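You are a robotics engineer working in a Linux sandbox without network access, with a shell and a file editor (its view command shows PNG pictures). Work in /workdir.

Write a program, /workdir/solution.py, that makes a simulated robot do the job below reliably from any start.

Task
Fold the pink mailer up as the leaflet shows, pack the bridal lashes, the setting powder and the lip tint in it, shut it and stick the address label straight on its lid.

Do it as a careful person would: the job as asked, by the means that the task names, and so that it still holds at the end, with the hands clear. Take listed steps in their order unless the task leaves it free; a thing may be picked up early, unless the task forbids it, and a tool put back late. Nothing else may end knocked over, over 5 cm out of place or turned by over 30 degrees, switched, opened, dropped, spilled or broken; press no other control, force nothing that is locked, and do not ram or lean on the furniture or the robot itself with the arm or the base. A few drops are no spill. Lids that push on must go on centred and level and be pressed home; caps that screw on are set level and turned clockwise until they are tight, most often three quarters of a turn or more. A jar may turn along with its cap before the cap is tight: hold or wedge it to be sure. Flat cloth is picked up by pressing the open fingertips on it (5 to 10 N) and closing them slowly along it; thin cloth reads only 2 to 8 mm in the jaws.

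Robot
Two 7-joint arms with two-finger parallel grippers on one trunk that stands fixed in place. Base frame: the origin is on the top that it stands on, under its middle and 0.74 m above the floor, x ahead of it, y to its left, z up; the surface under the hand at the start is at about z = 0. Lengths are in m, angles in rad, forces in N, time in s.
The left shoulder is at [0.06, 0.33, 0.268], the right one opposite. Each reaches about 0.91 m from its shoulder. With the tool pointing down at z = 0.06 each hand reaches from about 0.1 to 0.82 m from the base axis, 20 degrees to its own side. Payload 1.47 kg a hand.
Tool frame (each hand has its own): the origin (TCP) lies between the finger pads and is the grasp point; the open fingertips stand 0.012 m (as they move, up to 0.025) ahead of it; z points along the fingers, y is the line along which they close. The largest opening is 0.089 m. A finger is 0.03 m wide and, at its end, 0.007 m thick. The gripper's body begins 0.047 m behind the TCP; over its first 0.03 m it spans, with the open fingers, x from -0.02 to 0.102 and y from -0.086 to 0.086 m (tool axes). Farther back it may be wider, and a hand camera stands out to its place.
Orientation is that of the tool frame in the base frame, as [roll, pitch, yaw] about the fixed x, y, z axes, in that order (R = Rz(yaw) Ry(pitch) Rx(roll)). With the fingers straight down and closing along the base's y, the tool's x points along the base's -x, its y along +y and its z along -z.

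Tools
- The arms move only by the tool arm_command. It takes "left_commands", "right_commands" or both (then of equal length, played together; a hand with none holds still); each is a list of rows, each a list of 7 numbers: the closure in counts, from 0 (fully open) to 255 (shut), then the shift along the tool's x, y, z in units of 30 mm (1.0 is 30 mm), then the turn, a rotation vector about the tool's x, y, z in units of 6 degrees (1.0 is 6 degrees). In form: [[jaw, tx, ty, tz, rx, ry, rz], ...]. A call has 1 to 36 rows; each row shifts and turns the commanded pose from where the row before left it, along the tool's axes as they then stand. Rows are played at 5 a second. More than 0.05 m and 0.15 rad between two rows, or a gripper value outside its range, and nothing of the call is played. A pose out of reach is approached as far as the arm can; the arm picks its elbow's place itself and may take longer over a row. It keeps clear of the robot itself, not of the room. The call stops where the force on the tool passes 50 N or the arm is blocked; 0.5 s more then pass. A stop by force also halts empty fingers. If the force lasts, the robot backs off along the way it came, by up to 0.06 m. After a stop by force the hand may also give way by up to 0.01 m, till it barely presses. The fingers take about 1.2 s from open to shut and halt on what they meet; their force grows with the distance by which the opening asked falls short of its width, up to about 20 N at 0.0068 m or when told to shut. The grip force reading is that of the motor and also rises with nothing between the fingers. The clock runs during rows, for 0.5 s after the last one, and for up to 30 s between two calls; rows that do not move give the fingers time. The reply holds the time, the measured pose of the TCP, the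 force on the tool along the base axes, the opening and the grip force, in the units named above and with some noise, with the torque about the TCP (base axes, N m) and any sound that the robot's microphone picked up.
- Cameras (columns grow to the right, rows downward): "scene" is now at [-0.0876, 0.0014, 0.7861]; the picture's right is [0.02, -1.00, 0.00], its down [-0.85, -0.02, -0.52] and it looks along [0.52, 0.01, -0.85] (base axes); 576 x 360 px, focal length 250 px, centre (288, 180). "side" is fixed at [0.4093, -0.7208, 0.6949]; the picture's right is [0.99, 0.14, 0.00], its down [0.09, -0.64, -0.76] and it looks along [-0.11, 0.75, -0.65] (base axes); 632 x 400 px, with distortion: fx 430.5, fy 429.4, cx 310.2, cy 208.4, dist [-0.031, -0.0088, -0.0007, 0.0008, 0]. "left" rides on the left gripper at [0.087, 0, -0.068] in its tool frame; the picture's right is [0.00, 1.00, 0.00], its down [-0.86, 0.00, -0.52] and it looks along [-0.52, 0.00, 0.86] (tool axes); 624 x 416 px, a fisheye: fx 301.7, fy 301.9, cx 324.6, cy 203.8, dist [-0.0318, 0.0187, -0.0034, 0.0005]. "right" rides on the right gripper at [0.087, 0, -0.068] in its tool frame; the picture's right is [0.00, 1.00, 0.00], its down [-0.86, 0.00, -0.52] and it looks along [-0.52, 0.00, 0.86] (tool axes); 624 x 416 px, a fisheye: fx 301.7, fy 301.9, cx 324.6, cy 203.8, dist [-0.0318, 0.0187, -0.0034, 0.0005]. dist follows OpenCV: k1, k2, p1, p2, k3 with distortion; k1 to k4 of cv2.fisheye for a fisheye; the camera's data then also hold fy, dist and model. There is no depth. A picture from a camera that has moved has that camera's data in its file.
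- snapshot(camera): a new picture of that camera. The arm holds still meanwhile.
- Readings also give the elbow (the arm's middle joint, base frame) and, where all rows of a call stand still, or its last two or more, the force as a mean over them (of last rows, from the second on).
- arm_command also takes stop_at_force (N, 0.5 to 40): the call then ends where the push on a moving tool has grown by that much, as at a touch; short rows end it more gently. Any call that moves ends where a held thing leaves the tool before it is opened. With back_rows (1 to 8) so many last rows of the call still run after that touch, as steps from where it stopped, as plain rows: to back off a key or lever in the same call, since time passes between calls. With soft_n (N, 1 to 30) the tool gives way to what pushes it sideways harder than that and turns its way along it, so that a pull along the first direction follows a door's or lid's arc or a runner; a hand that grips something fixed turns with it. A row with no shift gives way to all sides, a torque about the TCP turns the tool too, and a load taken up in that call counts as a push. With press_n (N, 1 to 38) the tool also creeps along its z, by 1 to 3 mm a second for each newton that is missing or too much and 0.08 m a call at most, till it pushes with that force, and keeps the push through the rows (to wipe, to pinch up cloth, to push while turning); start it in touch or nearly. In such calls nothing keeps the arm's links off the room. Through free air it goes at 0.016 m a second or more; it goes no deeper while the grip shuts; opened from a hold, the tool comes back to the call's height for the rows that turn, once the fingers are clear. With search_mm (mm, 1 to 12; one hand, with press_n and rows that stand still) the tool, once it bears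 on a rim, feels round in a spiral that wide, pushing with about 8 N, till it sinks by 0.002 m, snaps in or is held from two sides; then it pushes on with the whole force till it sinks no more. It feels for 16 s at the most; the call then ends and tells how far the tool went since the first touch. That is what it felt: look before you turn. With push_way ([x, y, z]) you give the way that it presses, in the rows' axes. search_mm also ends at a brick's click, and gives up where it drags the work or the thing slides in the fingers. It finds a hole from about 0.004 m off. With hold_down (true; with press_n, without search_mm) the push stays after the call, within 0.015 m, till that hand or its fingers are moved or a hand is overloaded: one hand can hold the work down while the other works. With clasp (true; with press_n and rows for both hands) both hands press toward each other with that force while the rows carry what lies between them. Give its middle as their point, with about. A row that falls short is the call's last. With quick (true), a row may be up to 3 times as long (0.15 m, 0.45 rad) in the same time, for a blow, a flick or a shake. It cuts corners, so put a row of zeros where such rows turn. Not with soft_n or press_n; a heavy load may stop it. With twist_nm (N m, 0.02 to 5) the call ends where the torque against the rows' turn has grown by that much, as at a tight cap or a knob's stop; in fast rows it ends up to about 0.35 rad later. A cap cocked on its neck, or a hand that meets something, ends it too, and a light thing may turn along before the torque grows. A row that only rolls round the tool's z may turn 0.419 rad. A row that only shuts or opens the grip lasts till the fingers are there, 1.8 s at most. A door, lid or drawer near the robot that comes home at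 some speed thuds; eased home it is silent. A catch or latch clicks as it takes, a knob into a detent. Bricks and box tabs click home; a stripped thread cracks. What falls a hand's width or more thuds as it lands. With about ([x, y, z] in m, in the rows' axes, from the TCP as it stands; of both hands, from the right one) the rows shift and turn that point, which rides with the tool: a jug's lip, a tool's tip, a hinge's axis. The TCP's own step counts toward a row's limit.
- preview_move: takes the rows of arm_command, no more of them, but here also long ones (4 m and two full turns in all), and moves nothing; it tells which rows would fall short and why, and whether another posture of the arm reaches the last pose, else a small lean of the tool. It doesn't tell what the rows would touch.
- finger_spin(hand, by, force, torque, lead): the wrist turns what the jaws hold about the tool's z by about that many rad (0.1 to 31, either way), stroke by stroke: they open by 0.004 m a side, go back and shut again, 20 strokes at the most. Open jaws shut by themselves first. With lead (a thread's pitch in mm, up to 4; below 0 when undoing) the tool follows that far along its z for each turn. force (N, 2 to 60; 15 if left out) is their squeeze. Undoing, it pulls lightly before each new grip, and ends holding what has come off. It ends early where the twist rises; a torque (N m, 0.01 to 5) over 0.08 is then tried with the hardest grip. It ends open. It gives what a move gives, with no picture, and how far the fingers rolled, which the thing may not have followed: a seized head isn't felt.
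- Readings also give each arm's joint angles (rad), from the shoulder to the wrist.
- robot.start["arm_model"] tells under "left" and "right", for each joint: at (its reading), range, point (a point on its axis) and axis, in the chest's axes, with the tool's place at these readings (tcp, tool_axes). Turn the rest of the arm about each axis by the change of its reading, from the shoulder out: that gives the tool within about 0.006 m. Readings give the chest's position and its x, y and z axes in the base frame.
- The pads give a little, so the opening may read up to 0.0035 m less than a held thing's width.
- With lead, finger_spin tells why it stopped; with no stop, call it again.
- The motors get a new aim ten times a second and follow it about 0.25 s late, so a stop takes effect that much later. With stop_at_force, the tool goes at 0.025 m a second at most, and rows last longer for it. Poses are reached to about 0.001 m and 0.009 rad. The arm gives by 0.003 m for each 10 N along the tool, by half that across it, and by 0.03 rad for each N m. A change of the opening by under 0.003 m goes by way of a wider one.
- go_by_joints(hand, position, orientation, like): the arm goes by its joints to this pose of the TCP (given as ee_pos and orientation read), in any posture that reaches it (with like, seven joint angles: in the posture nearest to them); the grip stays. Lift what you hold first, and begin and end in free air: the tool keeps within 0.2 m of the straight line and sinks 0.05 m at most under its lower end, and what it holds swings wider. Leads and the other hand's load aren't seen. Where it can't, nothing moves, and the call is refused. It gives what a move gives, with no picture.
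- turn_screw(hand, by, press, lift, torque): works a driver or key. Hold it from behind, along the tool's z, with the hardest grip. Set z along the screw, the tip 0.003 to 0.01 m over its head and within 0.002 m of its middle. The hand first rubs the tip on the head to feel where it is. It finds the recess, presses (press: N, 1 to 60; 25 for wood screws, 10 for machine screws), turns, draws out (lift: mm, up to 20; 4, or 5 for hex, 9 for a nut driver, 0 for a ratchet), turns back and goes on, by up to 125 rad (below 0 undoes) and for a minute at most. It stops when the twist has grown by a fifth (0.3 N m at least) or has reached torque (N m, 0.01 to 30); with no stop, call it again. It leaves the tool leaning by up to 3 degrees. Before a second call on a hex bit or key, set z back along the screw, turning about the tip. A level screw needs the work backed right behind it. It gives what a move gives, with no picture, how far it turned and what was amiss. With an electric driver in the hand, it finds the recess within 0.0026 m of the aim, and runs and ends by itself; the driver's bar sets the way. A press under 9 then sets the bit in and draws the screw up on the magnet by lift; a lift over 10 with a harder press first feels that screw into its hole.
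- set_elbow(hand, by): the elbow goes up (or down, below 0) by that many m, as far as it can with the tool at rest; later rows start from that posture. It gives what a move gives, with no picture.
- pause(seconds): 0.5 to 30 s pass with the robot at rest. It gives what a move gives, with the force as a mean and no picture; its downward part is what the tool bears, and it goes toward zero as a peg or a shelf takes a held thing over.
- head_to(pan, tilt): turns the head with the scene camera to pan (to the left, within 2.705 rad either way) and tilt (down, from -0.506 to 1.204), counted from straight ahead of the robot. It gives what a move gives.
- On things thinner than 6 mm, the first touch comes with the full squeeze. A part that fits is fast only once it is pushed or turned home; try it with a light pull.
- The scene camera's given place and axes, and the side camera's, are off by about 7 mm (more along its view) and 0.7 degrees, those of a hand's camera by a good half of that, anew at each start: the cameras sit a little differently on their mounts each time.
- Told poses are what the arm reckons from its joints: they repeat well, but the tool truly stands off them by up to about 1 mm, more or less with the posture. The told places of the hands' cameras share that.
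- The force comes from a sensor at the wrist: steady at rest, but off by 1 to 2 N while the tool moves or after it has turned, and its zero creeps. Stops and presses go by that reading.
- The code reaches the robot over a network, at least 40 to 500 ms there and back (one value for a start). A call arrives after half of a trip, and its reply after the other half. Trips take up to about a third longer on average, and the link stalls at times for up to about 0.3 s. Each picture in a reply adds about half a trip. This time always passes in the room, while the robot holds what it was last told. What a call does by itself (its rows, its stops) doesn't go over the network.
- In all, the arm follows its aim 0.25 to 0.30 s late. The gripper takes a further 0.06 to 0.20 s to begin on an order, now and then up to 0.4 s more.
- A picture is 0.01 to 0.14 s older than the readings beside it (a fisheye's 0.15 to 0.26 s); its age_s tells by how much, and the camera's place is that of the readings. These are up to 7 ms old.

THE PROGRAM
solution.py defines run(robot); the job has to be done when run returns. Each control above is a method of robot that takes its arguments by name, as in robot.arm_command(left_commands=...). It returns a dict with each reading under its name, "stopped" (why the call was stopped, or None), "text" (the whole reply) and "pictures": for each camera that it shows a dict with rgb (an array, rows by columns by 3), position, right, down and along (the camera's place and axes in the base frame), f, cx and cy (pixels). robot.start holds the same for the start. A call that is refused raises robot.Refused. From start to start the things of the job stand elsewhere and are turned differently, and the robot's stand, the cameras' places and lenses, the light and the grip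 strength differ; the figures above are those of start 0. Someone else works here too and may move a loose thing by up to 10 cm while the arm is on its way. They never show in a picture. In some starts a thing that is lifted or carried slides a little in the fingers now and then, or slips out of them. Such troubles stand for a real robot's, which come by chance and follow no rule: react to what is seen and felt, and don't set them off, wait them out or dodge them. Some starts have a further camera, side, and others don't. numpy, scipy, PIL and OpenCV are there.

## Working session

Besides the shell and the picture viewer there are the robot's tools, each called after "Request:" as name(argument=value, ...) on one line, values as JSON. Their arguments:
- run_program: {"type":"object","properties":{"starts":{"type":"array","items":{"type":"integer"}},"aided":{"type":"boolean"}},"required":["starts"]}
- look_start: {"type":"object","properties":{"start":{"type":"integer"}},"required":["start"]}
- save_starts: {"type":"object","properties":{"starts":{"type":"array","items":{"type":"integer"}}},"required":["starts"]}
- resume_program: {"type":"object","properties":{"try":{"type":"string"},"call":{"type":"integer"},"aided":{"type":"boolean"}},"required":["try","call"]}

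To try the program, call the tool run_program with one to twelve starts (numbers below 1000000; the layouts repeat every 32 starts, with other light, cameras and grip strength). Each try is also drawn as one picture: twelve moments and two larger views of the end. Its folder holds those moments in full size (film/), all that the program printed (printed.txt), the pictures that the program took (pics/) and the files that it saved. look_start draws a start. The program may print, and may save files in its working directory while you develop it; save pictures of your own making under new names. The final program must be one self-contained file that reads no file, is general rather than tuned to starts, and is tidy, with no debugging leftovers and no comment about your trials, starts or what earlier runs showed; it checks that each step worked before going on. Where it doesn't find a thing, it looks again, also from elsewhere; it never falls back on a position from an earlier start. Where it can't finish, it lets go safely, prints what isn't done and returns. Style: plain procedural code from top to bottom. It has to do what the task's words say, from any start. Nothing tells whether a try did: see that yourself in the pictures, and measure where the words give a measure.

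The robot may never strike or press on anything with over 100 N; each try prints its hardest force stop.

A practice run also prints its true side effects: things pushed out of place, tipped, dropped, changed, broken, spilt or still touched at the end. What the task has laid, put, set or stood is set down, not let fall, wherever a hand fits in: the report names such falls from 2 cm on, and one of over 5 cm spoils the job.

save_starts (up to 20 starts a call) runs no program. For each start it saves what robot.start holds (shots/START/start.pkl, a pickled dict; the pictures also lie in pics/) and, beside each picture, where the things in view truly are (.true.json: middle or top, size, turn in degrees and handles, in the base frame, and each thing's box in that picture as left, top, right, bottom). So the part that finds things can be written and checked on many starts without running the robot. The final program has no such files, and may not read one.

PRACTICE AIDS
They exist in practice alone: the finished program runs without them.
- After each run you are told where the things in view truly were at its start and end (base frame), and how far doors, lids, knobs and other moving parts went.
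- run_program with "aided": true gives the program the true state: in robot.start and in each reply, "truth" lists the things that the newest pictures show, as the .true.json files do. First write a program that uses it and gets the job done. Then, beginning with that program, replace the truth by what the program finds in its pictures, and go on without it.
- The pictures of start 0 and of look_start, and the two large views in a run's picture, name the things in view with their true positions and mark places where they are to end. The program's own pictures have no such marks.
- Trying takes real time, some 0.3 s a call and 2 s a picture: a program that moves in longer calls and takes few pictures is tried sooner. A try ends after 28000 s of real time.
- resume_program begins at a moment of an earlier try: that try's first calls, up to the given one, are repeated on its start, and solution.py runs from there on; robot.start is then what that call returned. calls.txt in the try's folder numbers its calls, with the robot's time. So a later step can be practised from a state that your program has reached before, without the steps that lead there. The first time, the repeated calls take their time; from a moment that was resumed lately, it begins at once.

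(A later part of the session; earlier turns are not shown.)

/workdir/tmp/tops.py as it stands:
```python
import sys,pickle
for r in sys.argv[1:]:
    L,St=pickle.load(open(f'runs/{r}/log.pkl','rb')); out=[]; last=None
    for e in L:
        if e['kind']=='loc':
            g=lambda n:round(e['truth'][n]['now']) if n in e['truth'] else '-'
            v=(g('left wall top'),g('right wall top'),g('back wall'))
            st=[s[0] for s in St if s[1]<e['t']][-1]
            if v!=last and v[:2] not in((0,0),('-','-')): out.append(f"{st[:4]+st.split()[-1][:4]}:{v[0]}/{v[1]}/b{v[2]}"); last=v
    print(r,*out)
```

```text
truly, parts that move: pink mailer left inner wall turns from 90 (shut) to 0 (open) degrees: -0 at the start, -0 to 104.4 on the way, 94.2 at the end; pink mailer front wall turns from 90 (shut) to 0 (open) degrees: 0 at the start, 0 to 136 on the way, 89.1 at the end; pink mailer left wall top turns from 90 (shut) to 0 (open) degrees: -0 at the start, -0 to 89.8 on the way, 85.2 at the end; pink mailer right front ear turns from 90 (shut) to 0 (open) degrees: -0 at the start, -2.9 to 156.6 on the way, 89.7 at the end; pink mailer left outer wall turns from 90 (shut) to 0 (open) degrees: -0 at the start, -0 to 90.4 on the way, 89.6 at the end; pink mailer left front ear turns from 90 (shut) to 0 (open) degrees: -0 at the start, -2.9 to 163.9 on the way, 90 at the end; pink mailer left back ear turns from 90 (shut) to 0 (open) degrees: 0 at the start, -70 to 163.9 on the way, 90 at the end; pink mailer right outer wall turns from 90 (shut) to 0 (open) degrees: -0 at the start, -0 to 90.4 on the way, 89.6 at the end
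The mailer is folded, packed, shut and labelled.

start 15: the program ran to its end; ended at 531 s after 305 calls; force stops 0; side effects: none; picture: runs/099_start15/film.png
truly, at the start (base frame, m): pink mailer middle [0.312, 0.064, 0.002], turned 109.0 degrees; bridal lashes middle [0.375, -0.29, 0.013], turned 90.0 degrees; pink mailer inside top [0.308, 0.063, 0.003], turned 109.0 degrees; setting powder middle [0.219, -0.29, 0.013], turned 90.0 degrees; lip tint middle [0.297, -0.29, 0.014], turned 90.0 degrees; address label middle [0.39, 0.41, 0.076], turned 114.0 degrees; pink mailer left inner wall middle [0.378, -0.127, 0.002], turned to -0.0 degrees (shut 90.0, open 0.0); pink mailer left wall top middle [0.366, -0.092, 0.002], turned to -0.0 degrees (shut 90.0, open 0.0); pink mailer left outer wall middle [0.354, -0.057, 0.002], turned to -0.0 degrees (shut 90.0, open 0.0); order tray middle [0.295, -0.29, 0.006], turned 90.0 degrees; pink mailer left front ear middle [0.429, -0.014, 0.002], turned to -0.0 degrees (shut 90.0, open 0.0); pink mailer front wall middle [0.393, 0.092, 0.002], turned to 0.0 degrees (shut 90.0, open 0.0); pink mailer left back ear middle [0.269, -0.07, 0.002], turned to 0.0 degrees (shut 90.0, open 0.0); pink mailer right front ear middle [0.355, 0.199, 0.002], turned to -0.0 degrees (shut 90.0, open 0.0); pink mailer right outer wall middle [0.27, 0.185, 0.002], turned to -0.0 degrees (shut 90.0, open 0.0); pink mailer right wall top middle [0.258, 0.221, 0.002], turned to -0.0 degrees (shut 90.0, open 0.0)
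truly, at the end (base frame, m): pink mailer middle [0.452, -0.004, 0.002], turned 75.0 degrees; bridal lashes middle [0.375, -0.29, 0.013], turned 90.0 degrees; pink mailer inside top [0.449, -0.003, 0.003], turned 75.0 degrees; setting powder middle [0.438, -0.016, 0.012], turned 79.0 degrees; lip tint middle [0.297, -0.29, 0.014], turned 90.0 degrees; address label middle [0.39, 0.41, 0.076], turned 114.0 degrees; pink mailer right lid wing middle [0.398, 0.121, 0.112], turned to -0.8 degrees (shut 90.0, open 0.0); pink mailer left lid wing middle [0.344, -0.087, 0.112], turned to 1.2 degrees (shut 90.0, open 0.0); pink mailer tuck flap middle [0.33, 0.028, 0.181], turned to 0.8 degrees (shut 90.0, open 0.0); pink mailer left wall top middle [0.43, -0.091, 0.07], turned to 92.8 degrees (shut 90.0, open 0.0); pink mailer right wall top middle [0.475, 0.083, 0.07], turned to 92.4 degrees (shut 90.0, open 0.0); label feeder middle [0.334, 0.385, 0.038], turned 114.0 degrees; pink mailer lid middle [0.37, 0.017, 0.113], turned to -26.3 degrees (shut 90.0, open 0.0); pink mailer left outer wall middle [0.429, -0.095, 0.036], turned to 89.6 degrees (shut 90.0, open 0.0); pink mailer right back ear middle [0.444, 0.091, 0.037], turned to 89.4 degrees (shut 90.0, open 0.0); pink mailer left inner wall middle [0.431, -0.088, 0.037], turned to 86.6 degrees (shut 90.0, open 0.0)
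truly, parts that move: pink mailer left inner wall turns from 90 (shut) to 0 (open) degrees: -0 at the start, -0 to 102.1 on the way, 86.6 at the end; pink mailer left wall top turns from 90 (shut) to 0 (open) degrees: -0 at the start, -0 to 93.4 on the way, 92.8 at the end; pink mailer left outer wall turns from 90 (shut) to 0 (open) degrees: -0 at the start, -0 to 90.4 on the way, 89.6 at the end; pink mailer left front ear turns from 90 (shut) to 0 (open) degrees: -0 at the start, -3.7 to 159 on the way, 89.5 at the end; pink mailer front wall turns from 90 (shut) to 0 (open) degrees: 0 at the start, 0 to 136.5 on the way, 89.8 at the end; pink mailer left back ear turns from 90 (shut) to 0 (open) degrees: 0 at the start, -68.1 to 166.6 on the way, 89.4 at the end; pink mailer right front ear turns from 90 (shut) to 0 (open) degrees: -0 at the start, -3.7 to 165 on the way, 89.5 at the end; pink mailer right outer wall turns from 90 (shut) to 0 (open) degrees: -0 at the start, -0 to 90.4 on the way, 89.6 at the end
Trying to pack the setting powder: it is not seen in the mailer.
Trying to pack the setting powder: the setting powder was not found.
Trying to pack the setting powder: the setting powder was not found.
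Not done: pack the setting powder, pack the bridal lashes, pack the lip tint, fold one wing, fold the other wing, bend the tuck flap, shut the lid, make room for the label, take the label, lay the label on, press the label down.

start 4: the program ran to its end; ended at 711 s after 382 calls; force stops 0; side effects: none; picture: runs/099_start4/film.png
truly, at the start (base frame, m): pink mailer middle [0.241, -0.079, 0.002], turned 63.0 degrees; bridal lashes middle [0.282, -0.326, 0.013], turned -170.0 degrees; pink mailer inside top [0.238, -0.077, 0.003], turned 63.0 degrees; setting powder middle [0.308, -0.479, 0.013], turned -170.0 degrees; lip tint middle [0.295, -0.403, 0.014], turned -170.0 degrees; address label middle [0.331, 0.326, 0.076], turned 70.0 degrees; folded pyjama top middle [0.025, -0.572, 0.031], turned 90.0 degrees; pink mailer right front ear middle [0.368, -0.017, 0.002], turned to -0.0 degrees (shut 90.0, open 0.0); folded pyjama top middle [0.028, -0.566, 0.01], turned 89.0 degrees; pink mailer right wall top middle [0.316, 0.069, 0.002], turned to -0.0 degrees (shut 90.0, open 0.0); pink mailer right outer wall middle [0.299, 0.035, 0.002], turned to -0.0 degrees (shut 90.0, open 0.0); pink mailer front wall middle [0.318, -0.118, 0.002], turned to 0.0 degrees (shut 90.0, open 0.0); pink mailer right inner wall middle [0.333, 0.102, 0.002], turned to -0.0 degrees (shut 90.0, open 0.0); pink mailer right back ear middle [0.217, 0.06, 0.002], turned to 0.0 degrees (shut 90.0, open 0.0); pink mailer left front ear middle [0.266, -0.218, 0.002], turned to -0.0 degrees (shut 90.0, open 0.0); pink mailer back wall middle [0.164, -0.04, 0.002], turned to -0.0 degrees (shut 90.0, open 0.0)
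truly, at the end (base frame, m): pink mailer middle [0.331, -0.04, 0.002], turned 106.0 degrees; bridal lashes middle [0.328, -0.042, 0.029], turned -74.0 degrees; setting powder middle [0.323, -0.042, 0.012], turned -74.0 degrees; lip tint middle [0.328, -0.042, 0.047], turned -74.0 degrees; address label middle [0.325, -0.035, 0.07], turned 106.0 degrees; pink mailer right wall top middle [0.306, 0.047, 0.07], turned to 91.5 degrees (shut 90.0, open 0.0); pink mailer left wall top middle [0.355, -0.126, 0.071], turned to 90.9 degrees (shut 90.0, open 0.0); label feeder middle [0.274, 0.347, 0.038], turned 70.0 degrees; pink mailer right front ear middle [0.334, 0.055, 0.035], turned to 90.0 degrees (shut 90.0, open 0.0); pink mailer left back ear middle [0.328, -0.134, 0.034], turned to 90.0 degrees (shut 90.0, open 0.0); pink mailer right outer wall middle [0.305, 0.05, 0.036], turned to 89.6 degrees (shut 90.0, open 0.0); pink mailer left outer wall middle [0.356, -0.13, 0.036], turned to 89.6 degrees (shut 90.0, open 0.0); pink mailer right inner wall middle [0.307, 0.043, 0.037], turned to 87.9 degrees (shut 90.0, open 0.0); pink mailer left lid wing middle [0.35, -0.114, 0.044], turned to 102.2 degrees (shut 90.0, open 0.0); pink mailer right lid wing middle [0.308, 0.033, 0.044], turned to 102.9 degrees (shut 90.0, open 0.0); pink mailer left inner wall middle [0.354, -0.123, 0.037], turned to 88.5 degrees (shut 90.0, open 0.0)
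truly, parts that move: pink mailer right front ear turns from 90 (shut) to 0 (open) degrees: -0 at the start, -4 to 164.7 on the way, 90 at the end; pink mailer right wall top turns from 90 (shut) to 0 (open) degrees: -0 at the start, -0 to 94.1 on the way, 91.5 at the end; pink mailer right outer wall turns from 90 (shut) to 0 (open) degrees: -0 at the start, -0 to 90.4 on the way, 89.6 at the end; pink mailer front wall turns from 90 (shut) to 0 (open) degrees: 0 at the start, 0 to 136.7 on the way, 89.1 at the end; pink mailer right inner wall turns from 90 (shut) to 0 (open) degrees: -0 at the start, -0 to 100.3 on the way, 87.9 at the end; pink mailer right back ear turns from 90 (shut) to 0 (open) degrees: 0 at the start, -70.9 to 165.6 on the way, 90 at the end; pink mailer left front ear turns from 90 (shut) to 0 (open) degrees: -0 at the start, -4 to 166.4 on the way, 90 at the end; pink mailer back wall turns from 90 (shut) to 0 (open) degrees: -0 at the start, -0 to 160.3 on the way, 91.1 at the end
The mailer is folded, packed, shut and labelled.

start 21: the program ran to its end; ended at 807 s after 387 calls; force stops 0; side effects: none; picture: runs/099_start21/film.png
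truly, at the start (base frame, m): pink mailer middle [0.295, -0.008, 0.002], turned 117.0 degrees; bridal lashes middle [0.375, -0.39, 0.013], turned 90.0 degrees; pink mailer inside top [0.292, -0.009, 0.003], turned 117.0 degrees; setting powder middle [0.219, -0.39, 0.013], turned 90.0 degrees; lip tint middle [0.297, -0.39, 0.014], turned 90.0 degrees; address label middle [0.398, 0.32, 0.076], turned 116.0 degrees; folded pyjama top middle [0.075, -0.622, 0.031], turned 90.0 degrees; pink mailer left front ear middle [0.422, -0.069, 0.002], turned to -0.0 degrees (shut 90.0, open 0.0); pink mailer front wall middle [0.371, 0.032, 0.002], turned to 0.0 degrees (shut 90.0, open 0.0); folded pyjama top middle [0.078, -0.616, 0.01], turned 89.0 degrees; pink mailer left outer wall middle [0.354, -0.121, 0.002], turned to -0.0 degrees (shut 90.0, open 0.0); pink mailer left wall top middle [0.371, -0.155, 0.002], turned to -0.0 degrees (shut 90.0, open 0.0); pink mailer left inner wall middle [0.388, -0.188, 0.002], turned to -0.0 degrees (shut 90.0, open 0.0); pink mailer right front ear middle [0.318, 0.131, 0.002], turned to -0.0 degrees (shut 90.0, open 0.0); pink mailer left back ear middle [0.272, -0.147, 0.002], turned to 0.0 degrees (shut 90.0, open 0.0); pink mailer back wall middle [0.219, -0.047, 0.002], turned to -0.0 degrees (shut 90.0, open 0.0)
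truly, at the end (base frame, m): pink mailer middle [0.335, -0.072, 0.002], turned 109.0 degrees; bridal lashes middle [0.336, -0.096, 0.029], turned -69.0 degrees; pink mailer inside top [0.331, -0.073, 0.003], turned 109.0 degrees; setting powder middle [0.325, -0.075, 0.012], turned 110.0 degrees; lip tint middle [0.336, -0.082, 0.047], turned -75.0 degrees; address label middle [0.328, -0.067, 0.07], turned 112.0 degrees; label feeder middle [0.343, 0.294, 0.038], turned 116.0 degrees; pink mailer left wall top middle [0.365, -0.157, 0.071], turned to 87.2 degrees (shut 90.0, open 0.0); pink mailer right wall top middle [0.305, 0.013, 0.071], turned to 86.4 degrees (shut 90.0, open 0.0); order tray middle [0.295, -0.39, 0.006], turned 90.0 degrees; pink mailer right front ear middle [0.333, 0.023, 0.035], turned to 90.0 degrees (shut 90.0, open 0.0); pink mailer left back ear middle [0.338, -0.166, 0.034], turned to 90.0 degrees (shut 90.0, open 0.0); pink mailer left outer wall middle [0.366, -0.16, 0.036], turned to 89.6 degrees (shut 90.0, open 0.0); pink mailer right outer wall middle [0.304, 0.016, 0.036], turned to 89.6 degrees (shut 90.0, open 0.0); pink mailer left lid wing middle [0.36, -0.148, 0.043], turned to 94.1 degrees (shut 90.0, open 0.0); pink mailer left inner wall middle [0.364, -0.153, 0.037], turned to 92.2 degrees (shut 90.0, open 0.0)
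truly, parts that move: pink mailer left front ear turns from 90 (shut) to 0 (open) degrees: -0 at the start, -4.7 to 163.4 on the way, 90 at the end; pink mailer front wall turns from 90 (shut) to 0 (open) degrees: 0 at the start, 0 to 137.2 on the way, 89.2 at the end; pink mailer left outer wall turns from 90 (shut) to 0 (open) degrees: -0 at the start, -0 to 90.4 on the way, 89.6 at the end; pink mailer left wall top turns from 90 (shut) to 0 (open) degrees: -0 at the start, -0 to 90.2 on the way, 87.2 at the end; pink mailer left inner wall turns from 90 (shut) to 0 (open) degrees: -0 at the start, -0 to 108.7 on the way, 92.2 at the end; pink mailer right front ear turns from 90 (shut) to 0 (open) degrees: -0 at the start, -4.7 to 164.8 on the way, 90 at the end; pink mailer left back ear turns from 90 (shut) to 0 (open) degrees: 0 at the start, -73.1 to 167.2 on the way, 90 at the end; pink mailer back wall turns from 90 (shut) to 0 (open) degrees: -0 at the start, -0 to 160.9 on the way, 91.1 at the end
The mailer is folded, packed, shut and labelled.

start 25: the program ran to its end; ended at 727 s after 387 calls; force stops 0; side effects: none; picture: runs/099_start25/film.png
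truly, at the start (base frame, m): pink mailer middle [0.261, -0.016, 0.002], turned 96.0 degrees; bridal lashes middle [0.292, -0.5, 0.013], turned 3.0 degrees; pink mailer inside top [0.257, -0.017, 0.003], turned 96.0 degrees; setting powder middle [0.284, -0.344, 0.013], turned 3.0 degrees; lip tint middle [0.288, -0.422, 0.014], turned 3.0 degrees; address label middle [0.305, 0.328, 0.076], turned 83.0 degrees; folded pyjama top middle [0.025, -0.572, 0.031], turned 90.0 degrees; folded pyjama top middle [0.028, -0.566, 0.01], turned 89.0 degrees; pink mailer front wall middle [0.347, -0.008, 0.002], turned to 0.0 degrees (shut 90.0, open 0.0); pink mailer right front ear middle [0.335, 0.104, 0.002], turned to -0.0 degrees (shut 90.0, open 0.0); pink mailer left front ear middle [0.356, -0.12, 0.002], turned to -0.0 degrees (shut 90.0, open 0.0); pink mailer right outer wall middle [0.249, 0.111, 0.002], turned to -0.0 degrees (shut 90.0, open 0.0); pink mailer left outer wall middle [0.274, -0.144, 0.002], turned to -0.0 degrees (shut 90.0, open 0.0); pink mailer right wall top middle [0.245, 0.149, 0.002], turned to -0.0 degrees (shut 90.0, open 0.0); pink mailer left wall top middle [0.277, -0.181, 0.002], turned to -0.0 degrees (shut 90.0, open 0.0)
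truly, at the end (base frame, m): pink mailer middle [0.331, -0.031, 0.002], turned 105.0 degrees; bridal lashes middle [0.328, -0.034, 0.029], turned 104.0 degrees; pink mailer inside top [0.327, -0.032, 0.003], turned 105.0 degrees; setting powder middle [0.323, -0.033, 0.012], turned 15.0 degrees; lip tint middle [0.327, -0.035, 0.047], turned 104.0 degrees; address label middle [0.325, -0.026, 0.07], turned 106.0 degrees; pink mailer right wall top middle [0.308, 0.056, 0.071], turned to 90.3 degrees (shut 90.0, open 0.0); pink mailer left wall top middle [0.354, -0.118, 0.071], turned to 89.7 degrees (shut 90.0, open 0.0); label feeder middle [0.245, 0.335, 0.038], turned 83.0 degrees; pink mailer right front ear middle [0.336, 0.063, 0.035], turned to 90.0 degrees (shut 90.0, open 0.0); pink mailer left back ear middle [0.326, -0.125, 0.034], turned to 90.0 degrees (shut 90.0, open 0.0); pink mailer right outer wall middle [0.307, 0.059, 0.036], turned to 89.6 degrees (shut 90.0, open 0.0); pink mailer left outer wall middle [0.354, -0.122, 0.036], turned to 89.6 degrees (shut 90.0, open 0.0); pink mailer right inner wall middle [0.309, 0.052, 0.037], turned to 89.1 degrees (shut 90.0, open 0.0); pink mailer left inner wall middle [0.353, -0.115, 0.037], turned to 89.7 degrees (shut 90.0, open 0.0); pink mailer right lid wing middle [0.309, 0.043, 0.043], turned to 102.1 degrees (shut 90.0, open 0.0)
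truly, parts that move: pink mailer front wall turns from 90 (shut) to 0 (open) degrees: 0 at the start, 0 to 137 on the way, 89.2 at the end; pink mailer right front ear turns from 90 (shut) to 0 (open) degrees: -0 at the start, -4.4 to 160.1 on the way, 90 at the end; pink mailer left front ear turns from 90 (shut) to 0 (open) degrees: -0 at the start, -4.4 to 158.8 on the way, 89.9 at the end; pink mailer right outer wall turns from 90 (shut) to 0 (open) degrees: -0 at the start, -0 to 90.3 on the way, 89.6 at the end; pink mailer left outer wall turns from 90 (shut) to 0 (open) degrees: -0 at the start, -0 to 90.4 on the way, 89.6 at the end; pink mailer right wall top turns from 90 (shut) to 0 (open) degrees: -0 at the start, -0 to 93 on the way, 90.3 at the end; pink mailer left wall top turns from 90 (shut) to 0 (open) degrees: -0 at the start, -0 to 94.2 on the way, 89.7 at the end; pink mailer left inner wall turns from 90 (shut) to 0 (open) degrees: -0 at the start, -0 to 108.2 on the way, 89.7 at the end
The mailer is folded, packed, shut and labelled.

start 27: the program ran to its end; ended at 672 s after 377 calls; force stops 0; side effects: none; picture: runs/099_start27/film.png
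truly, at the start (base frame, m): pink mailer middle [0.237, -0.061, 0.002], turned 73.0 degrees; bridal lashes middle [0.293, -0.497, 0.013], turned -8.0 degrees; pink mailer inside top [0.233, -0.06, 0.003], turned 73.0 degrees; setting powder middle [0.316, -0.342, 0.013], turned -8.0 degrees; lip tint middle [0.304, -0.42, 0.014], turned -8.0 degrees; address label middle [0.283, 0.34, 0.076], turned 102.0 degrees; folded pyjama top middle [0.025, -0.572, 0.031], turned 90.0 degrees; pink mailer right front ear middle [0.35, 0.022, 0.002], turned to -0.0 degrees (shut 90.0, open 0.0); folded pyjama top middle [0.028, -0.566, 0.01], turned 89.0 degrees; pink mailer front wall middle [0.319, -0.086, 0.002], turned to 0.0 degrees (shut 90.0, open 0.0); pink mailer right outer wall middle [0.274, 0.061, 0.002], turned to -0.0 degrees (shut 90.0, open 0.0); pink mailer right wall top middle [0.285, 0.098, 0.002], turned to -0.0 degrees (shut 90.0, open 0.0); pink mailer right inner wall middle [0.295, 0.133, 0.002], turned to -0.0 degrees (shut 90.0, open 0.0); pink mailer left front ear middle [0.285, -0.194, 0.002], turned to -0.0 degrees (shut 90.0, open 0.0); pink mailer right back ear middle [0.188, 0.071, 0.002], turned to 0.0 degrees (shut 90.0, open 0.0); pink mailer back wall middle [0.154, -0.036, 0.002], turned to -0.0 degrees (shut 90.0, open 0.0)
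truly, at the end (base frame, m): pink mailer middle [0.332, -0.026, 0.002], turned 105.0 degrees; bridal lashes middle [0.329, -0.027, 0.029], turned 105.0 degrees; pink mailer inside top [0.328, -0.027, 0.003], turned 105.0 degrees; setting powder middle [0.327, -0.026, 0.012], turned -75.0 degrees; lip tint middle [0.329, -0.027, 0.047], turned 105.0 degrees; address label middle [0.326, -0.021, 0.07], turned 105.0 degrees; pink mailer left wall top middle [0.354, -0.113, 0.071], turned to 77.2 degrees (shut 90.0, open 0.0); pink mailer right wall top middle [0.309, 0.061, 0.071], turned to 78.2 degrees (shut 90.0, open 0.0); label feeder middle [0.224, 0.327, 0.038], turned 102.0 degrees; pink mailer right front ear middle [0.337, 0.069, 0.035], turned to 89.8 degrees (shut 90.0, open 0.0); pink mailer left back ear middle [0.327, -0.12, 0.034], turned to 90.0 degrees (shut 90.0, open 0.0); pink mailer left outer wall middle [0.355, -0.116, 0.036], turned to 89.7 degrees (shut 90.0, open 0.0); pink mailer right outer wall middle [0.308, 0.065, 0.036], turned to 89.7 degrees (shut 90.0, open 0.0); pink mailer left inner wall middle [0.353, -0.109, 0.038], turned to 102.0 degrees (shut 90.0, open 0.0); pink mailer right inner wall middle [0.31, 0.058, 0.038], turned to 101.1 degrees (shut 90.0, open 0.0); pink mailer left lid wing middle [0.349, -0.101, 0.043], turned to 102.1 degrees (shut 90.0, open 0.0)
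truly, parts that move: pink mailer right front ear turns from 90 (shut) to 0 (open) degrees: -0 at the start, -4.3 to 163.6 on the way, 89.8 at the end; pink mailer front wall turns from 90 (shut) to 0 (open) degrees: 0 at the start, 0 to 136.9 on the way, 89.2 at the end; pink mailer right outer wall turns from 90 (shut) to 0 (open) degrees: -0 at the start, -0 to 90.4 on the way, 89.7 at the end; pink mailer right wall top turns from 90 (shut) to 0 (open) degrees: -0 at the start, -0 to 80.3 on the way, 78.2 at the end; pink mailer right inner wall turns from 90 (shut) to 0 (open) degrees: -0 at the start, -0 to 106.3 on the way, 101.1 at the end; pink mailer left front ear turns from 90 (shut) to 0 (open) degrees: -0 at the start, -4.3 to 166.6 on the way, 90 at the end; pink mailer right back ear turns from 90 (shut) to 0 (open) degrees: 0 at the start, -49.9 to 162.2 on the way, 89.8 at the end; pink mailer back wall turns from 90 (shut) to 0 (open) degrees: -0 at the start, -0 to 153.8 on the way, 91.1 at the end
The mailer is folded, packed, shut and labelled.

start 8: the program ran to its end; ended at 966 s after 485 calls; force stops 0; side effects: none; picture: runs/099_start8/film.png
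truly, at the start (base frame, m): pink mailer middle [0.119, 0.165, 0.002], turned -79.0 degrees; bridal lashes middle [0.03, 0.494, 0.013], turned -92.0 degrees; pink mailer inside top [0.123, 0.166, 0.003], turned -79.0 degrees; setting powder middle [0.186, 0.488, 0.013], turned -92.0 degrees; lip tint middle [0.108, 0.491, 0.014], turned -92.0 degrees; address label middle [0.013, -0.161, 0.076], turned -91.0 degrees; leaflet middle [0.578, 0.193, 0.133], turned -90.0 degrees; pink mailer right lid wing middle [0.306, 0.091, 0.002], turned to 0.0 degrees (shut 90.0, open 0.0); folded pyjama top middle [0.325, 0.722, 0.031], turned -90.0 degrees; pink mailer tuck flap middle [0.366, 0.212, 0.002], turned to -0.0 degrees (shut 90.0, open 0.0); order tray middle [0.11, 0.491, 0.006], turned -92.0 degrees; folded pyjama top middle [0.322, 0.716, 0.01], turned -91.0 degrees; pink mailer right back ear middle [0.223, 0.07, 0.002], turned to 0.0 degrees (shut 90.0, open 0.0); pink mailer lid middle [0.287, 0.197, 0.002], turned to -0.0 degrees (shut 90.0, open 0.0); pink mailer back wall middle [0.204, 0.181, 0.002], turned to -0.0 degrees (shut 90.0, open 0.0); pink mailer right wall top middle [0.15, 0.002, 0.002], turned to -0.0 degrees (shut 90.0, open 0.0)
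truly, at the end (base frame, m): pink mailer middle [0.284, 0.013, 0.002], turned 36.0 degrees; bridal lashes middle [0.276, 0.016, 0.029], turned -144.0 degrees; pink mailer inside top [0.282, 0.017, 0.003], turned 36.0 degrees; setting powder middle [0.275, 0.026, 0.012], turned 126.0 degrees; lip tint middle [0.275, 0.016, 0.047], turned -143.0 degrees; address label middle [0.276, 0.012, 0.07], turned 33.0 degrees; pink mailer left wall top middle [0.211, -0.04, 0.071], turned to 86.7 degrees (shut 90.0, open 0.0); pink mailer right wall top middle [0.357, 0.067, 0.071], turned to 85.8 degrees (shut 90.0, open 0.0); pink mailer left front ear middle [0.229, -0.064, 0.035], turned to 89.8 degrees (shut 90.0, open 0.0); pink mailer right back ear middle [0.34, 0.089, 0.034], turned to 90.0 degrees (shut 90.0, open 0.0); pink mailer right lid wing middle [0.344, 0.061, 0.043], turned to 102.1 degrees (shut 90.0, open 0.0); pink mailer left lid wing middle [0.221, -0.031, 0.043], turned to 102.0 degrees (shut 90.0, open 0.0); pink mailer left outer wall middle [0.209, -0.042, 0.036], turned to 89.6 degrees (shut 90.0, open 0.0); pink mailer left inner wall middle [0.215, -0.038, 0.037], turned to 92.7 degrees (shut 90.0, open 0.0); pink mailer right outer wall middle [0.359, 0.069, 0.036], turned to 89.6 degrees (shut 90.0, open 0.0); pink mailer right inner wall middle [0.354, 0.065, 0.037], turned to 93.6 degrees (shut 90.0, open 0.0)
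truly, parts that move: pink mailer right lid wing turns from 90 (shut) to 0 (open) degrees: 0 at the start, -0.2 to 172 on the way, 102.1 at the end; pink mailer tuck flap turns from 90 (shut) to 0 (open) degrees: -0 at the start, -26.7 to 114.6 on the way, 87.9 at the end; pink mailer right back ear turns from 90 (shut) to 0 (open) degrees: 0 at the start, -52.7 to 169 on the way, 90 at the end; pink mailer lid turns from 90 (shut) to 0 (open) degrees: -0 at the start, -68 to 91.9 on the way, 91.7 at the end; pink mailer back wall turns from 90 (shut) to 0 (open) degrees: -0 at the start, -0.1 to 154.5 on the way, 91 at the end; pink mailer right wall top turns from 90 (shut) to 0 (open) degrees: -0 at the start, -0 to 91.5 on the way, 85.8 at the end; pink mailer left lid wing turns from 90 (shut) to 0 (open) degrees: 0 at the start, 0 to 172 on the way, 102 at the end; pink mailer left back ear turns from 90 (shut) to 0 (open) degrees: 0 at the start, -52.7 to 165.7 on the way, 90 at the end
The mailer is folded, packed, shut and labelled.

start 11: the program ran to its end; ended at 742 s after 308 calls; force stops 0; side effects: none; picture: runs/099_start11/film.png
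truly, at the start (base frame, m): pink mailer middle [0.076, -0.174, 0.002], turned -89.0 degrees; bridal lashes middle [0.025, 0.19, 0.013], turned -90.0 degrees; pink mailer inside top [0.08, -0.174, 0.003], turned -89.0 degrees; setting powder middle [0.181, 0.19, 0.013], turned -90.0 degrees; lip tint middle [0.103, 0.19, 0.014], turned -90.0 degrees; address label middle [-0.003, -0.468, 0.076], turned -106.0 degrees; leaflet middle [0.533, -0.137, 0.133], turned -85.0 degrees; pink mailer tuck flap middle [0.327, -0.169, 0.002], turned to -0.0 degrees (shut 90.0, open 0.0); pink mailer left lid wing middle [0.243, -0.063, 0.002], turned to 0.0 degrees (shut 90.0, open 0.0); pink mailer lid middle [0.246, -0.17, 0.002], turned to -0.0 degrees (shut 90.0, open 0.0); pink mailer right lid wing middle [0.248, -0.278, 0.002], turned to 0.0 degrees (shut 90.0, open 0.0); shorts middle [0.608, -0.531, 0.028], its own corners (two of the hem, then the upper outer ends) [[0.533, -0.539, 0.001], [0.623, -0.438, 0.002], [0.573, -0.481, 0.023], [0.707, -0.492, 0.001]], the middle of its top edge [0.669, -0.477, 0.017], 20% lying open; pink mailer left back ear middle [0.158, -0.059, 0.002], turned to 0.0 degrees (shut 90.0, open 0.0); pink mailer back wall middle [0.162, -0.172, 0.002], turned to -0.0 degrees (shut 90.0, open 0.0); pink mailer right back ear middle [0.162, -0.285, 0.002], turned to 0.0 degrees (shut 90.0, open 0.0); label feeder middle [0.056, -0.485, 0.038], turned -106.0 degrees
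truly, at the end (base frame, m): pink mailer middle [0.284, -0.095, 0.002], turned -93.0 degrees; bridal lashes middle [0.025, 0.19, 0.013], turned -90.0 degrees; pink mailer inside top [0.288, -0.095, 0.003], turned -93.0 degrees; setting powder middle [0.181, 0.19, 0.013], turned -90.0 degrees; lip tint middle [0.103, 0.19, 0.014], turned -90.0 degrees; address label middle [-0.003, -0.468, 0.076], turned -106.0 degrees; pink mailer right lid wing middle [0.365, -0.206, 0.111], turned to 0.9 degrees (shut 90.0, open 0.0); pink mailer left lid wing middle [0.376, 0.008, 0.111], turned to 0.0 degrees (shut 90.0, open 0.0); pink mailer right wall top middle [0.28, -0.185, 0.071], turned to 89.5 degrees (shut 90.0, open 0.0); pink mailer left inner wall middle [0.293, 0.108, 0.003], turned to 1.0 degrees (shut 90.0, open 0.0); pink mailer right outer wall middle [0.28, -0.188, 0.036], turned to 89.6 degrees (shut 90.0, open 0.0); pink mailer left wall top middle [0.292, 0.071, 0.002], turned to 0.9 degrees (shut 90.0, open 0.0); pink mailer right back ear middle [0.313, -0.186, 0.037], turned to 89.6 degrees (shut 90.0, open 0.0); pink mailer right inner wall middle [0.28, -0.181, 0.037], turned to 89.9 degrees (shut 90.0, open 0.0); pink mailer right front ear middle [0.251, -0.184, 0.035], turned to 89.5 degrees (shut 90.0, open 0.0); pink mailer left front ear middle [0.259, -0.006, 0.035], turned to 96.1 degrees (shut 90.0, open 0.0)
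truly, parts that move: pink mailer tuck flap turns from 90 (shut) to 0 (open) degrees: -0 at the start, -26.6 to 113.4 on the way, 5.9 at the end; pink mailer left lid wing turns from 90 (shut) to 0 (open) degrees: 0 at the start, 0 to 0.7 on the way, 0 at the end; pink mailer lid turns from 90 (shut) to 0 (open) degrees: -0 at the start, -62.4 to 9.2 on the way, -26.9 at the end; pink mailer right lid wing turns from 90 (shut) to 0 (open) degrees: 0 at the start, 0 to 1.2 on the way, 0.9 at the end; pink mailer left back ear turns from 90 (shut) to 0 (open) degrees: 0 at the start, -51.3 to 161.4 on the way, 91.1 at the end; pink mailer back wall turns from 90 (shut) to 0 (open) degrees: -0 at the start, -0.1 to 154.1 on the way, 83.3 at the end; pink mailer right back ear turns from 90 (shut) to 0 (open) degrees: 0 at the start, -27.4 to 164.1 on the way, 89.6 at the end; pink mailer right inner wall turns from 90 (shut) to 0 (open) degrees: -0 at the start, -0 to 101.5 on the way, 89.9 at the end
Trying to lock the other side: a hand was stopped on its way.
Trying to lock the other side: a hand was stopped on its way.
Trying to lock the other side: a hand was stopped on its way.
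Not done: lock the other side, pack the setting powder, pack the bridal lashes, pack the lip tint, fold one wing, fold the other wing, bend the tuck flap, shut the lid, make room for the label, take the label, lay the label on, press the label down.

start 16: the program ran to its end; ended at 1184 s after 480 calls; force stops 0; side effects: none; picture: runs/099_start16/film.png
truly, at the start (base frame, m): pink mailer middle [0.13, 0.165, 0.002], turned -60.0 degrees; bridal lashes middle [0.025, 0.49, 0.013], turned -90.0 degrees; pink mailer inside top [0.133, 0.167, 0.003], turned -60.0 degrees; setting powder middle [0.181, 0.49, 0.013], turned -90.0 degrees; lip tint middle [0.103, 0.49, 0.014], turned -90.0 degrees; address label middle [0.091, -0.215, 0.076], turned -69.0 degrees; shorts middle [0.608, -0.231, 0.028], its own corners (two of the hem, then the upper outer ends) [[0.533, -0.239, 0.001], [0.623, -0.138, 0.002], [0.573, -0.181, 0.023], [0.707, -0.192, 0.001]], the middle of its top edge [0.669, -0.177, 0.017], 20% lying open; folded shorts middle [0.34, -0.448, 0.024], turned 0.0 degrees; folded shorts middle [0.34, -0.455, 0.008], turned 0.0 degrees; folded pyjama top middle [0.325, 0.722, 0.031], turned -90.0 degrees; folded pyjama top middle [0.322, 0.716, 0.01], turned -91.0 degrees; order tray middle [0.105, 0.49, 0.006], turned -90.0 degrees
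truly, at the end (base frame, m): pink mailer middle [0.29, 0.018, 0.002], turned 38.0 degrees; bridal lashes middle [0.28, 0.018, 0.029], turned -143.0 degrees; pink mailer inside top [0.287, 0.021, 0.003], turned 38.0 degrees; lip tint middle [0.281, 0.019, 0.047], turned -143.0 degrees; address label middle [0.283, 0.021, 0.07], turned 38.0 degrees; label feeder middle [0.148, -0.192, 0.038], turned -69.0 degrees; pink mailer left wall top middle [0.219, -0.038, 0.071], turned to 84.5 degrees (shut 90.0, open 0.0); pink mailer right wall top middle [0.361, 0.074, 0.071], turned to 84.4 degrees (shut 90.0, open 0.0); pink mailer left front ear middle [0.238, -0.061, 0.035], turned to 90.0 degrees (shut 90.0, open 0.0); pink mailer right back ear middle [0.343, 0.096, 0.034], turned to 90.0 degrees (shut 90.0, open 0.0); pink mailer right lid wing middle [0.349, 0.067, 0.043], turned to 102.2 degrees (shut 90.0, open 0.0); pink mailer left lid wing middle [0.229, -0.028, 0.044], turned to 102.3 degrees (shut 90.0, open 0.0); pink mailer left outer wall middle [0.217, -0.04, 0.036], turned to 89.6 degrees (shut 90.0, open 0.0); pink mailer left inner wall middle [0.222, -0.036, 0.038], turned to 94.9 degrees (shut 90.0, open 0.0); pink mailer right outer wall middle [0.363, 0.076, 0.036], turned to 89.6 degrees (shut 90.0, open 0.0); pink mailer right inner wall middle [0.358, 0.071, 0.038], turned to 94.9 degrees (shut 90.0, open 0.0)
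truly, parts that move: pink mailer tuck flap turns from 90 (shut) to 0 (open) degrees: -0 at the start, -26.7 to 115.1 on the way, 88.1 at the end; pink mailer left lid wing turns from 90 (shut) to 0 (open) degrees: 0 at the start, 0 to 172 on the way, 102.3 at the end; pink mailer lid turns from 90 (shut) to 0 (open) degrees: -0 at the start, -66.9 to 91.5 on the way, 91.5 at the end; pink mailer left back ear turns from 90 (shut) to 0 (open) degrees: 0 at the start, -29.9 to 165.9 on the way, 90 at the end; pink mailer back wall turns from 90 (shut) to 0 (open) degrees: -0 at the start, -0.1 to 155.4 on the way, 91.1 at the end; pink mailer right lid wing turns from 90 (shut) to 0 (open) degrees: 0 at the start, 0 to 172 on the way, 102.2 at the end; pink mailer left inner wall turns from 90 (shut) to 0 (open) degrees: -0 at the start, -0 to 101.6 on the way, 94.9 at the end; pink mailer right inner wall turns from 90 (shut) to 0 (open) degrees: -0 at the start, -0 to 109.6 on the way, 94.9 at the end
The mailer is folded, packed, shut and labelled.

start 29: the program ran to its end; ended at 1044 s after 500 calls; force stops 0; side effects: none; picture: runs/099_start29/film.png
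truly, at the start (base frame, m): pink mailer middle [0.127, -0.141, 0.002], turned -107.0 degrees; bridal lashes middle [0.03, 0.188, 0.013], turned -89.0 degrees; pink mailer inside top [0.13, -0.142, 0.003], turned -107.0 degrees; setting powder middle [0.186, 0.19, 0.013], turned -89.0 degrees; lip tint middle [0.108, 0.189, 0.014], turned -89.0 degrees; address label middle [0.024, -0.496, 0.076], turned -73.0 degrees; leaflet middle [0.545, -0.116, 0.133], turned -94.0 degrees; pink mailer left lid wing middle [0.32, -0.086, 0.002], turned to 0.0 degrees (shut 90.0, open 0.0); shorts middle [0.608, -0.531, 0.028], its own corners (two of the hem, then the upper outer ends) [[0.533, -0.539, 0.001], [0.623, -0.438, 0.002], [0.573, -0.481, 0.023], [0.707, -0.492, 0.001]], the middle of its top edge [0.669, -0.477, 0.017], 20% lying open; pyjama top middle [0.629, 0.206, 0.035], its own corners (two of the hem, then the upper outer ends) [[0.653, 0.146, 0.001], [0.606, 0.197, 0.001], [0.64, 0.312, 0.001], [0.668, 0.231, 0.001]], the middle of its top edge [0.65, 0.222, 0.077], 17% lying open; pink mailer left back ear middle [0.24, -0.057, 0.002], turned to 0.0 degrees (shut 90.0, open 0.0); pink mailer tuck flap middle [0.367, -0.212, 0.002], turned to -0.0 degrees (shut 90.0, open 0.0); pink mailer lid middle [0.29, -0.189, 0.002], turned to -0.0 degrees (shut 90.0, open 0.0); pink mailer right lid wing middle [0.259, -0.292, 0.002], turned to 0.0 degrees (shut 90.0, open 0.0); folded shorts middle [0.34, -0.748, 0.024], turned 0.0 degrees; pink mailer left inner wall middle [0.184, 0.054, 0.002], turned to -0.0 degrees (shut 90.0, open 0.0)
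truly, at the end (base frame, m): pink mailer middle [0.25, -0.008, 0.002], turned 20.0 degrees; bridal lashes middle [0.248, -0.002, 0.029], turned 20.0 degrees; pink mailer inside top [0.249, -0.004, 0.003], turned 20.0 degrees; setting powder middle [0.249, 0.003, 0.012], turned -161.0 degrees; lip tint middle [0.247, -0.003, 0.047], turned 19.0 degrees; address label middle [0.244, -0.007, 0.07], turned 19.0 degrees; pink mailer right wall top middle [0.334, 0.024, 0.071], turned to 81.1 degrees (shut 90.0, open 0.0); folded pyjama top middle [0.325, 0.422, 0.031], turned -90.0 degrees; pink mailer right back ear middle [0.324, 0.05, 0.034], turned to 89.9 degrees (shut 90.0, open 0.0); pink mailer front wall middle [0.268, -0.056, 0.036], turned to 89.2 degrees (shut 90.0, open 0.0); pink mailer back wall middle [0.232, 0.04, 0.036], turned to 91.1 degrees (shut 90.0, open 0.0); pink mailer tuck flap middle [0.267, -0.053, 0.035], turned to 88.1 degrees (shut 90.0, open 0.0); order tray middle [0.11, 0.189, 0.006], turned -89.0 degrees; pink mailer left wall top middle [0.166, -0.039, 0.071], turned to 79.5 degrees (shut 90.0, open 0.0); folded pyjama top middle [0.322, 0.416, 0.01], turned -91.0 degrees; pink mailer right lid wing middle [0.321, 0.021, 0.043], turned to 101.6 degrees (shut 90.0, open 0.0)
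truly, parts that move: pink mailer left lid wing turns from 90 (shut) to 0 (open) degrees: 0 at the start, -0.3 to 172 on the way, 102 at the end; pink mailer left back ear turns from 90 (shut) to 0 (open) degrees: 0 at the start, -53.1 to 161.7 on the way, 89.5 at the end; pink mailer tuck flap turns from 90 (shut) to 0 (open) degrees: -0 at the start, -26.8 to 114.4 on the way, 88.1 at the end; pink mailer lid turns from 90 (shut) to 0 (open) degrees: -0 at the start, -65.5 to 91.5 on the way, 91.5 at the end; pink mailer right lid wing turns from 90 (shut) to 0 (open) degrees: 0 at the start, 0 to 172 on the way, 101.6 at the end; pink mailer left inner wall turns from 90 (shut) to 0 (open) degrees: -0 at the start, -0 to 107.5 on the way, 99.8 at the end; pink mailer right back ear turns from 90 (shut) to 0 (open) degrees: 0 at the start, -53.1 to 167.5 on the way, 89.9 at the end; pink mailer back wall turns from 90 (shut) to 0 (open) degrees: -0 at the start, -0.1 to 154.6 on the way, 91.1 at the end
Trying to fold one wing: the wing was not caught.
Trying to take the label: it found no way there; nothing moved.
The mailer is folded, packed, shut and labelled.
```

```bash
cd /workdir && tmp/l.sh 099 2>&1 | head -80; cat tmp/l.sh; python3 tmp/tops.py 097 099 | tail -30
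```

```text
=== 099_start1
The mailer is folded, packed, shut and labelled.
=== 099_start11
# lock the other side t555.2
   ! t625 right hand out of reach (row 4: joint 4 at its end (1 is at the shoulder); short by 0.005 m and 0.052 rad) roll_side:1060 make_side:1088
  FAIL a hand was stopped on its way roll_side:1060 make_side:1088
  at fail t625 L(-244,-6,138)F(1,0,-1)o0.0 R(17,-51,64)F(1,0,1)o2.9 fw=90/90 bw=83/86 lfe=96/90 d=5.4,0.1,0.2 tilt=17
   ! t669 right hand out of reach (row 4: joint 4 at its end (1 is at the shoulder); short by 0.004 m and 0.035 rad) roll_side:1060 make_side:1088
  FAIL a hand was stopped on its way roll_side:1060 make_side:1088
  at fail t669 L(-244,-5,138)F(1,0,0)o0.0 R(18,-51,66)F(1,0,1)o2.9 fw=90/90 bw=83/86 lfe=96/90 d=6,0.4,-0.4 tilt=18
   ! t720 right hand out of reach (row 3: the arm would meet the robot's body; short by 0.006 m and 0.052 rad) roll_side:1060 make_side:1088
=== 099_start12
The mailer is folded, packed, shut and labelled.
=== 099_start15
# pack the setting powder t360.5
  FAIL it is not seen in the mailer pack:1179 
  at fail t394 L(234,92,236)F(0,0,0)o88.8 R(0,4,127)F(0,0,0)o88.8 fw=90/90 bw=84/86 l=-26/-28 d=13.8,-3,-4.0
=== 099_start16
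The mailer is folded, packed, shut and labelled.
=== 099_start21
The mailer is folded, packed, shut and labelled.
=== 099_start25
The mailer is folded, packed, shut and labelled.
=== 099_start27
The mailer is folded, packed, shut and labelled.
=== 099_start29
# fold one wing t705.5
  FAIL the wing was not caught fold_wing:1208 
  at fail t741 L(-1,-56,40)F(0,0,-1)o2.7 R(149,65,117)F(0,0,0)o72.0 fw=90/90 bw=91/86 lwt=85/90 liw=94/90 rwt=86/90 rlw=15/0 d=-1.4,-5.4,-1.4
# take the label t953.0
  REFUSED go_by_joints it found no way there; nothing moved straighten:299 sight:1106 take_label:1316 
The mailer is folded, packed, shut and labelled.
=== 099_start4
The mailer is folded, packed, shut and labelled.
=== 099_start5
The mailer is folded, packed, shut and labelled.
=== 099_start8
The mailer is folded, packed, shut and labelled.
#!/bin/bash
# l.sh RUN [n]: troubles of each start of a run
for d in /workdir/runs/$1_start*; do echo "=== ${d##*/}"; awk '/^#/{h=$0;next} /!.*click|left the tool|travel:282/{next} /!|FAIL|at fail|REFUSED|Error/{if(h)print h;h="";print}' $d/log.txt | sed 's/, approached as far as the arm can: row [0-9]*//; s/ (the readings are from after the stop)//; s/<module>:74//; s/the force on the tool passed its limit at/force/' | cut -c1-200 | head -${2:-8}; grep "^label\|^The mailer" $d/printed.txt; doneTraceback (most recent call last):
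  File "/workdir/tmp/tops.py", line 3, in <module>
    L,St=pickle.load(open(f'runs/{r}/log.pkl','rb')); out=[]; last=None
                     ~~~~^^^^^^^^^^^^^^^^^^^^^^^^^^
FileNotFoundError: [Errno 2] No such file or directory: 'runs/097/log.pkl'
```

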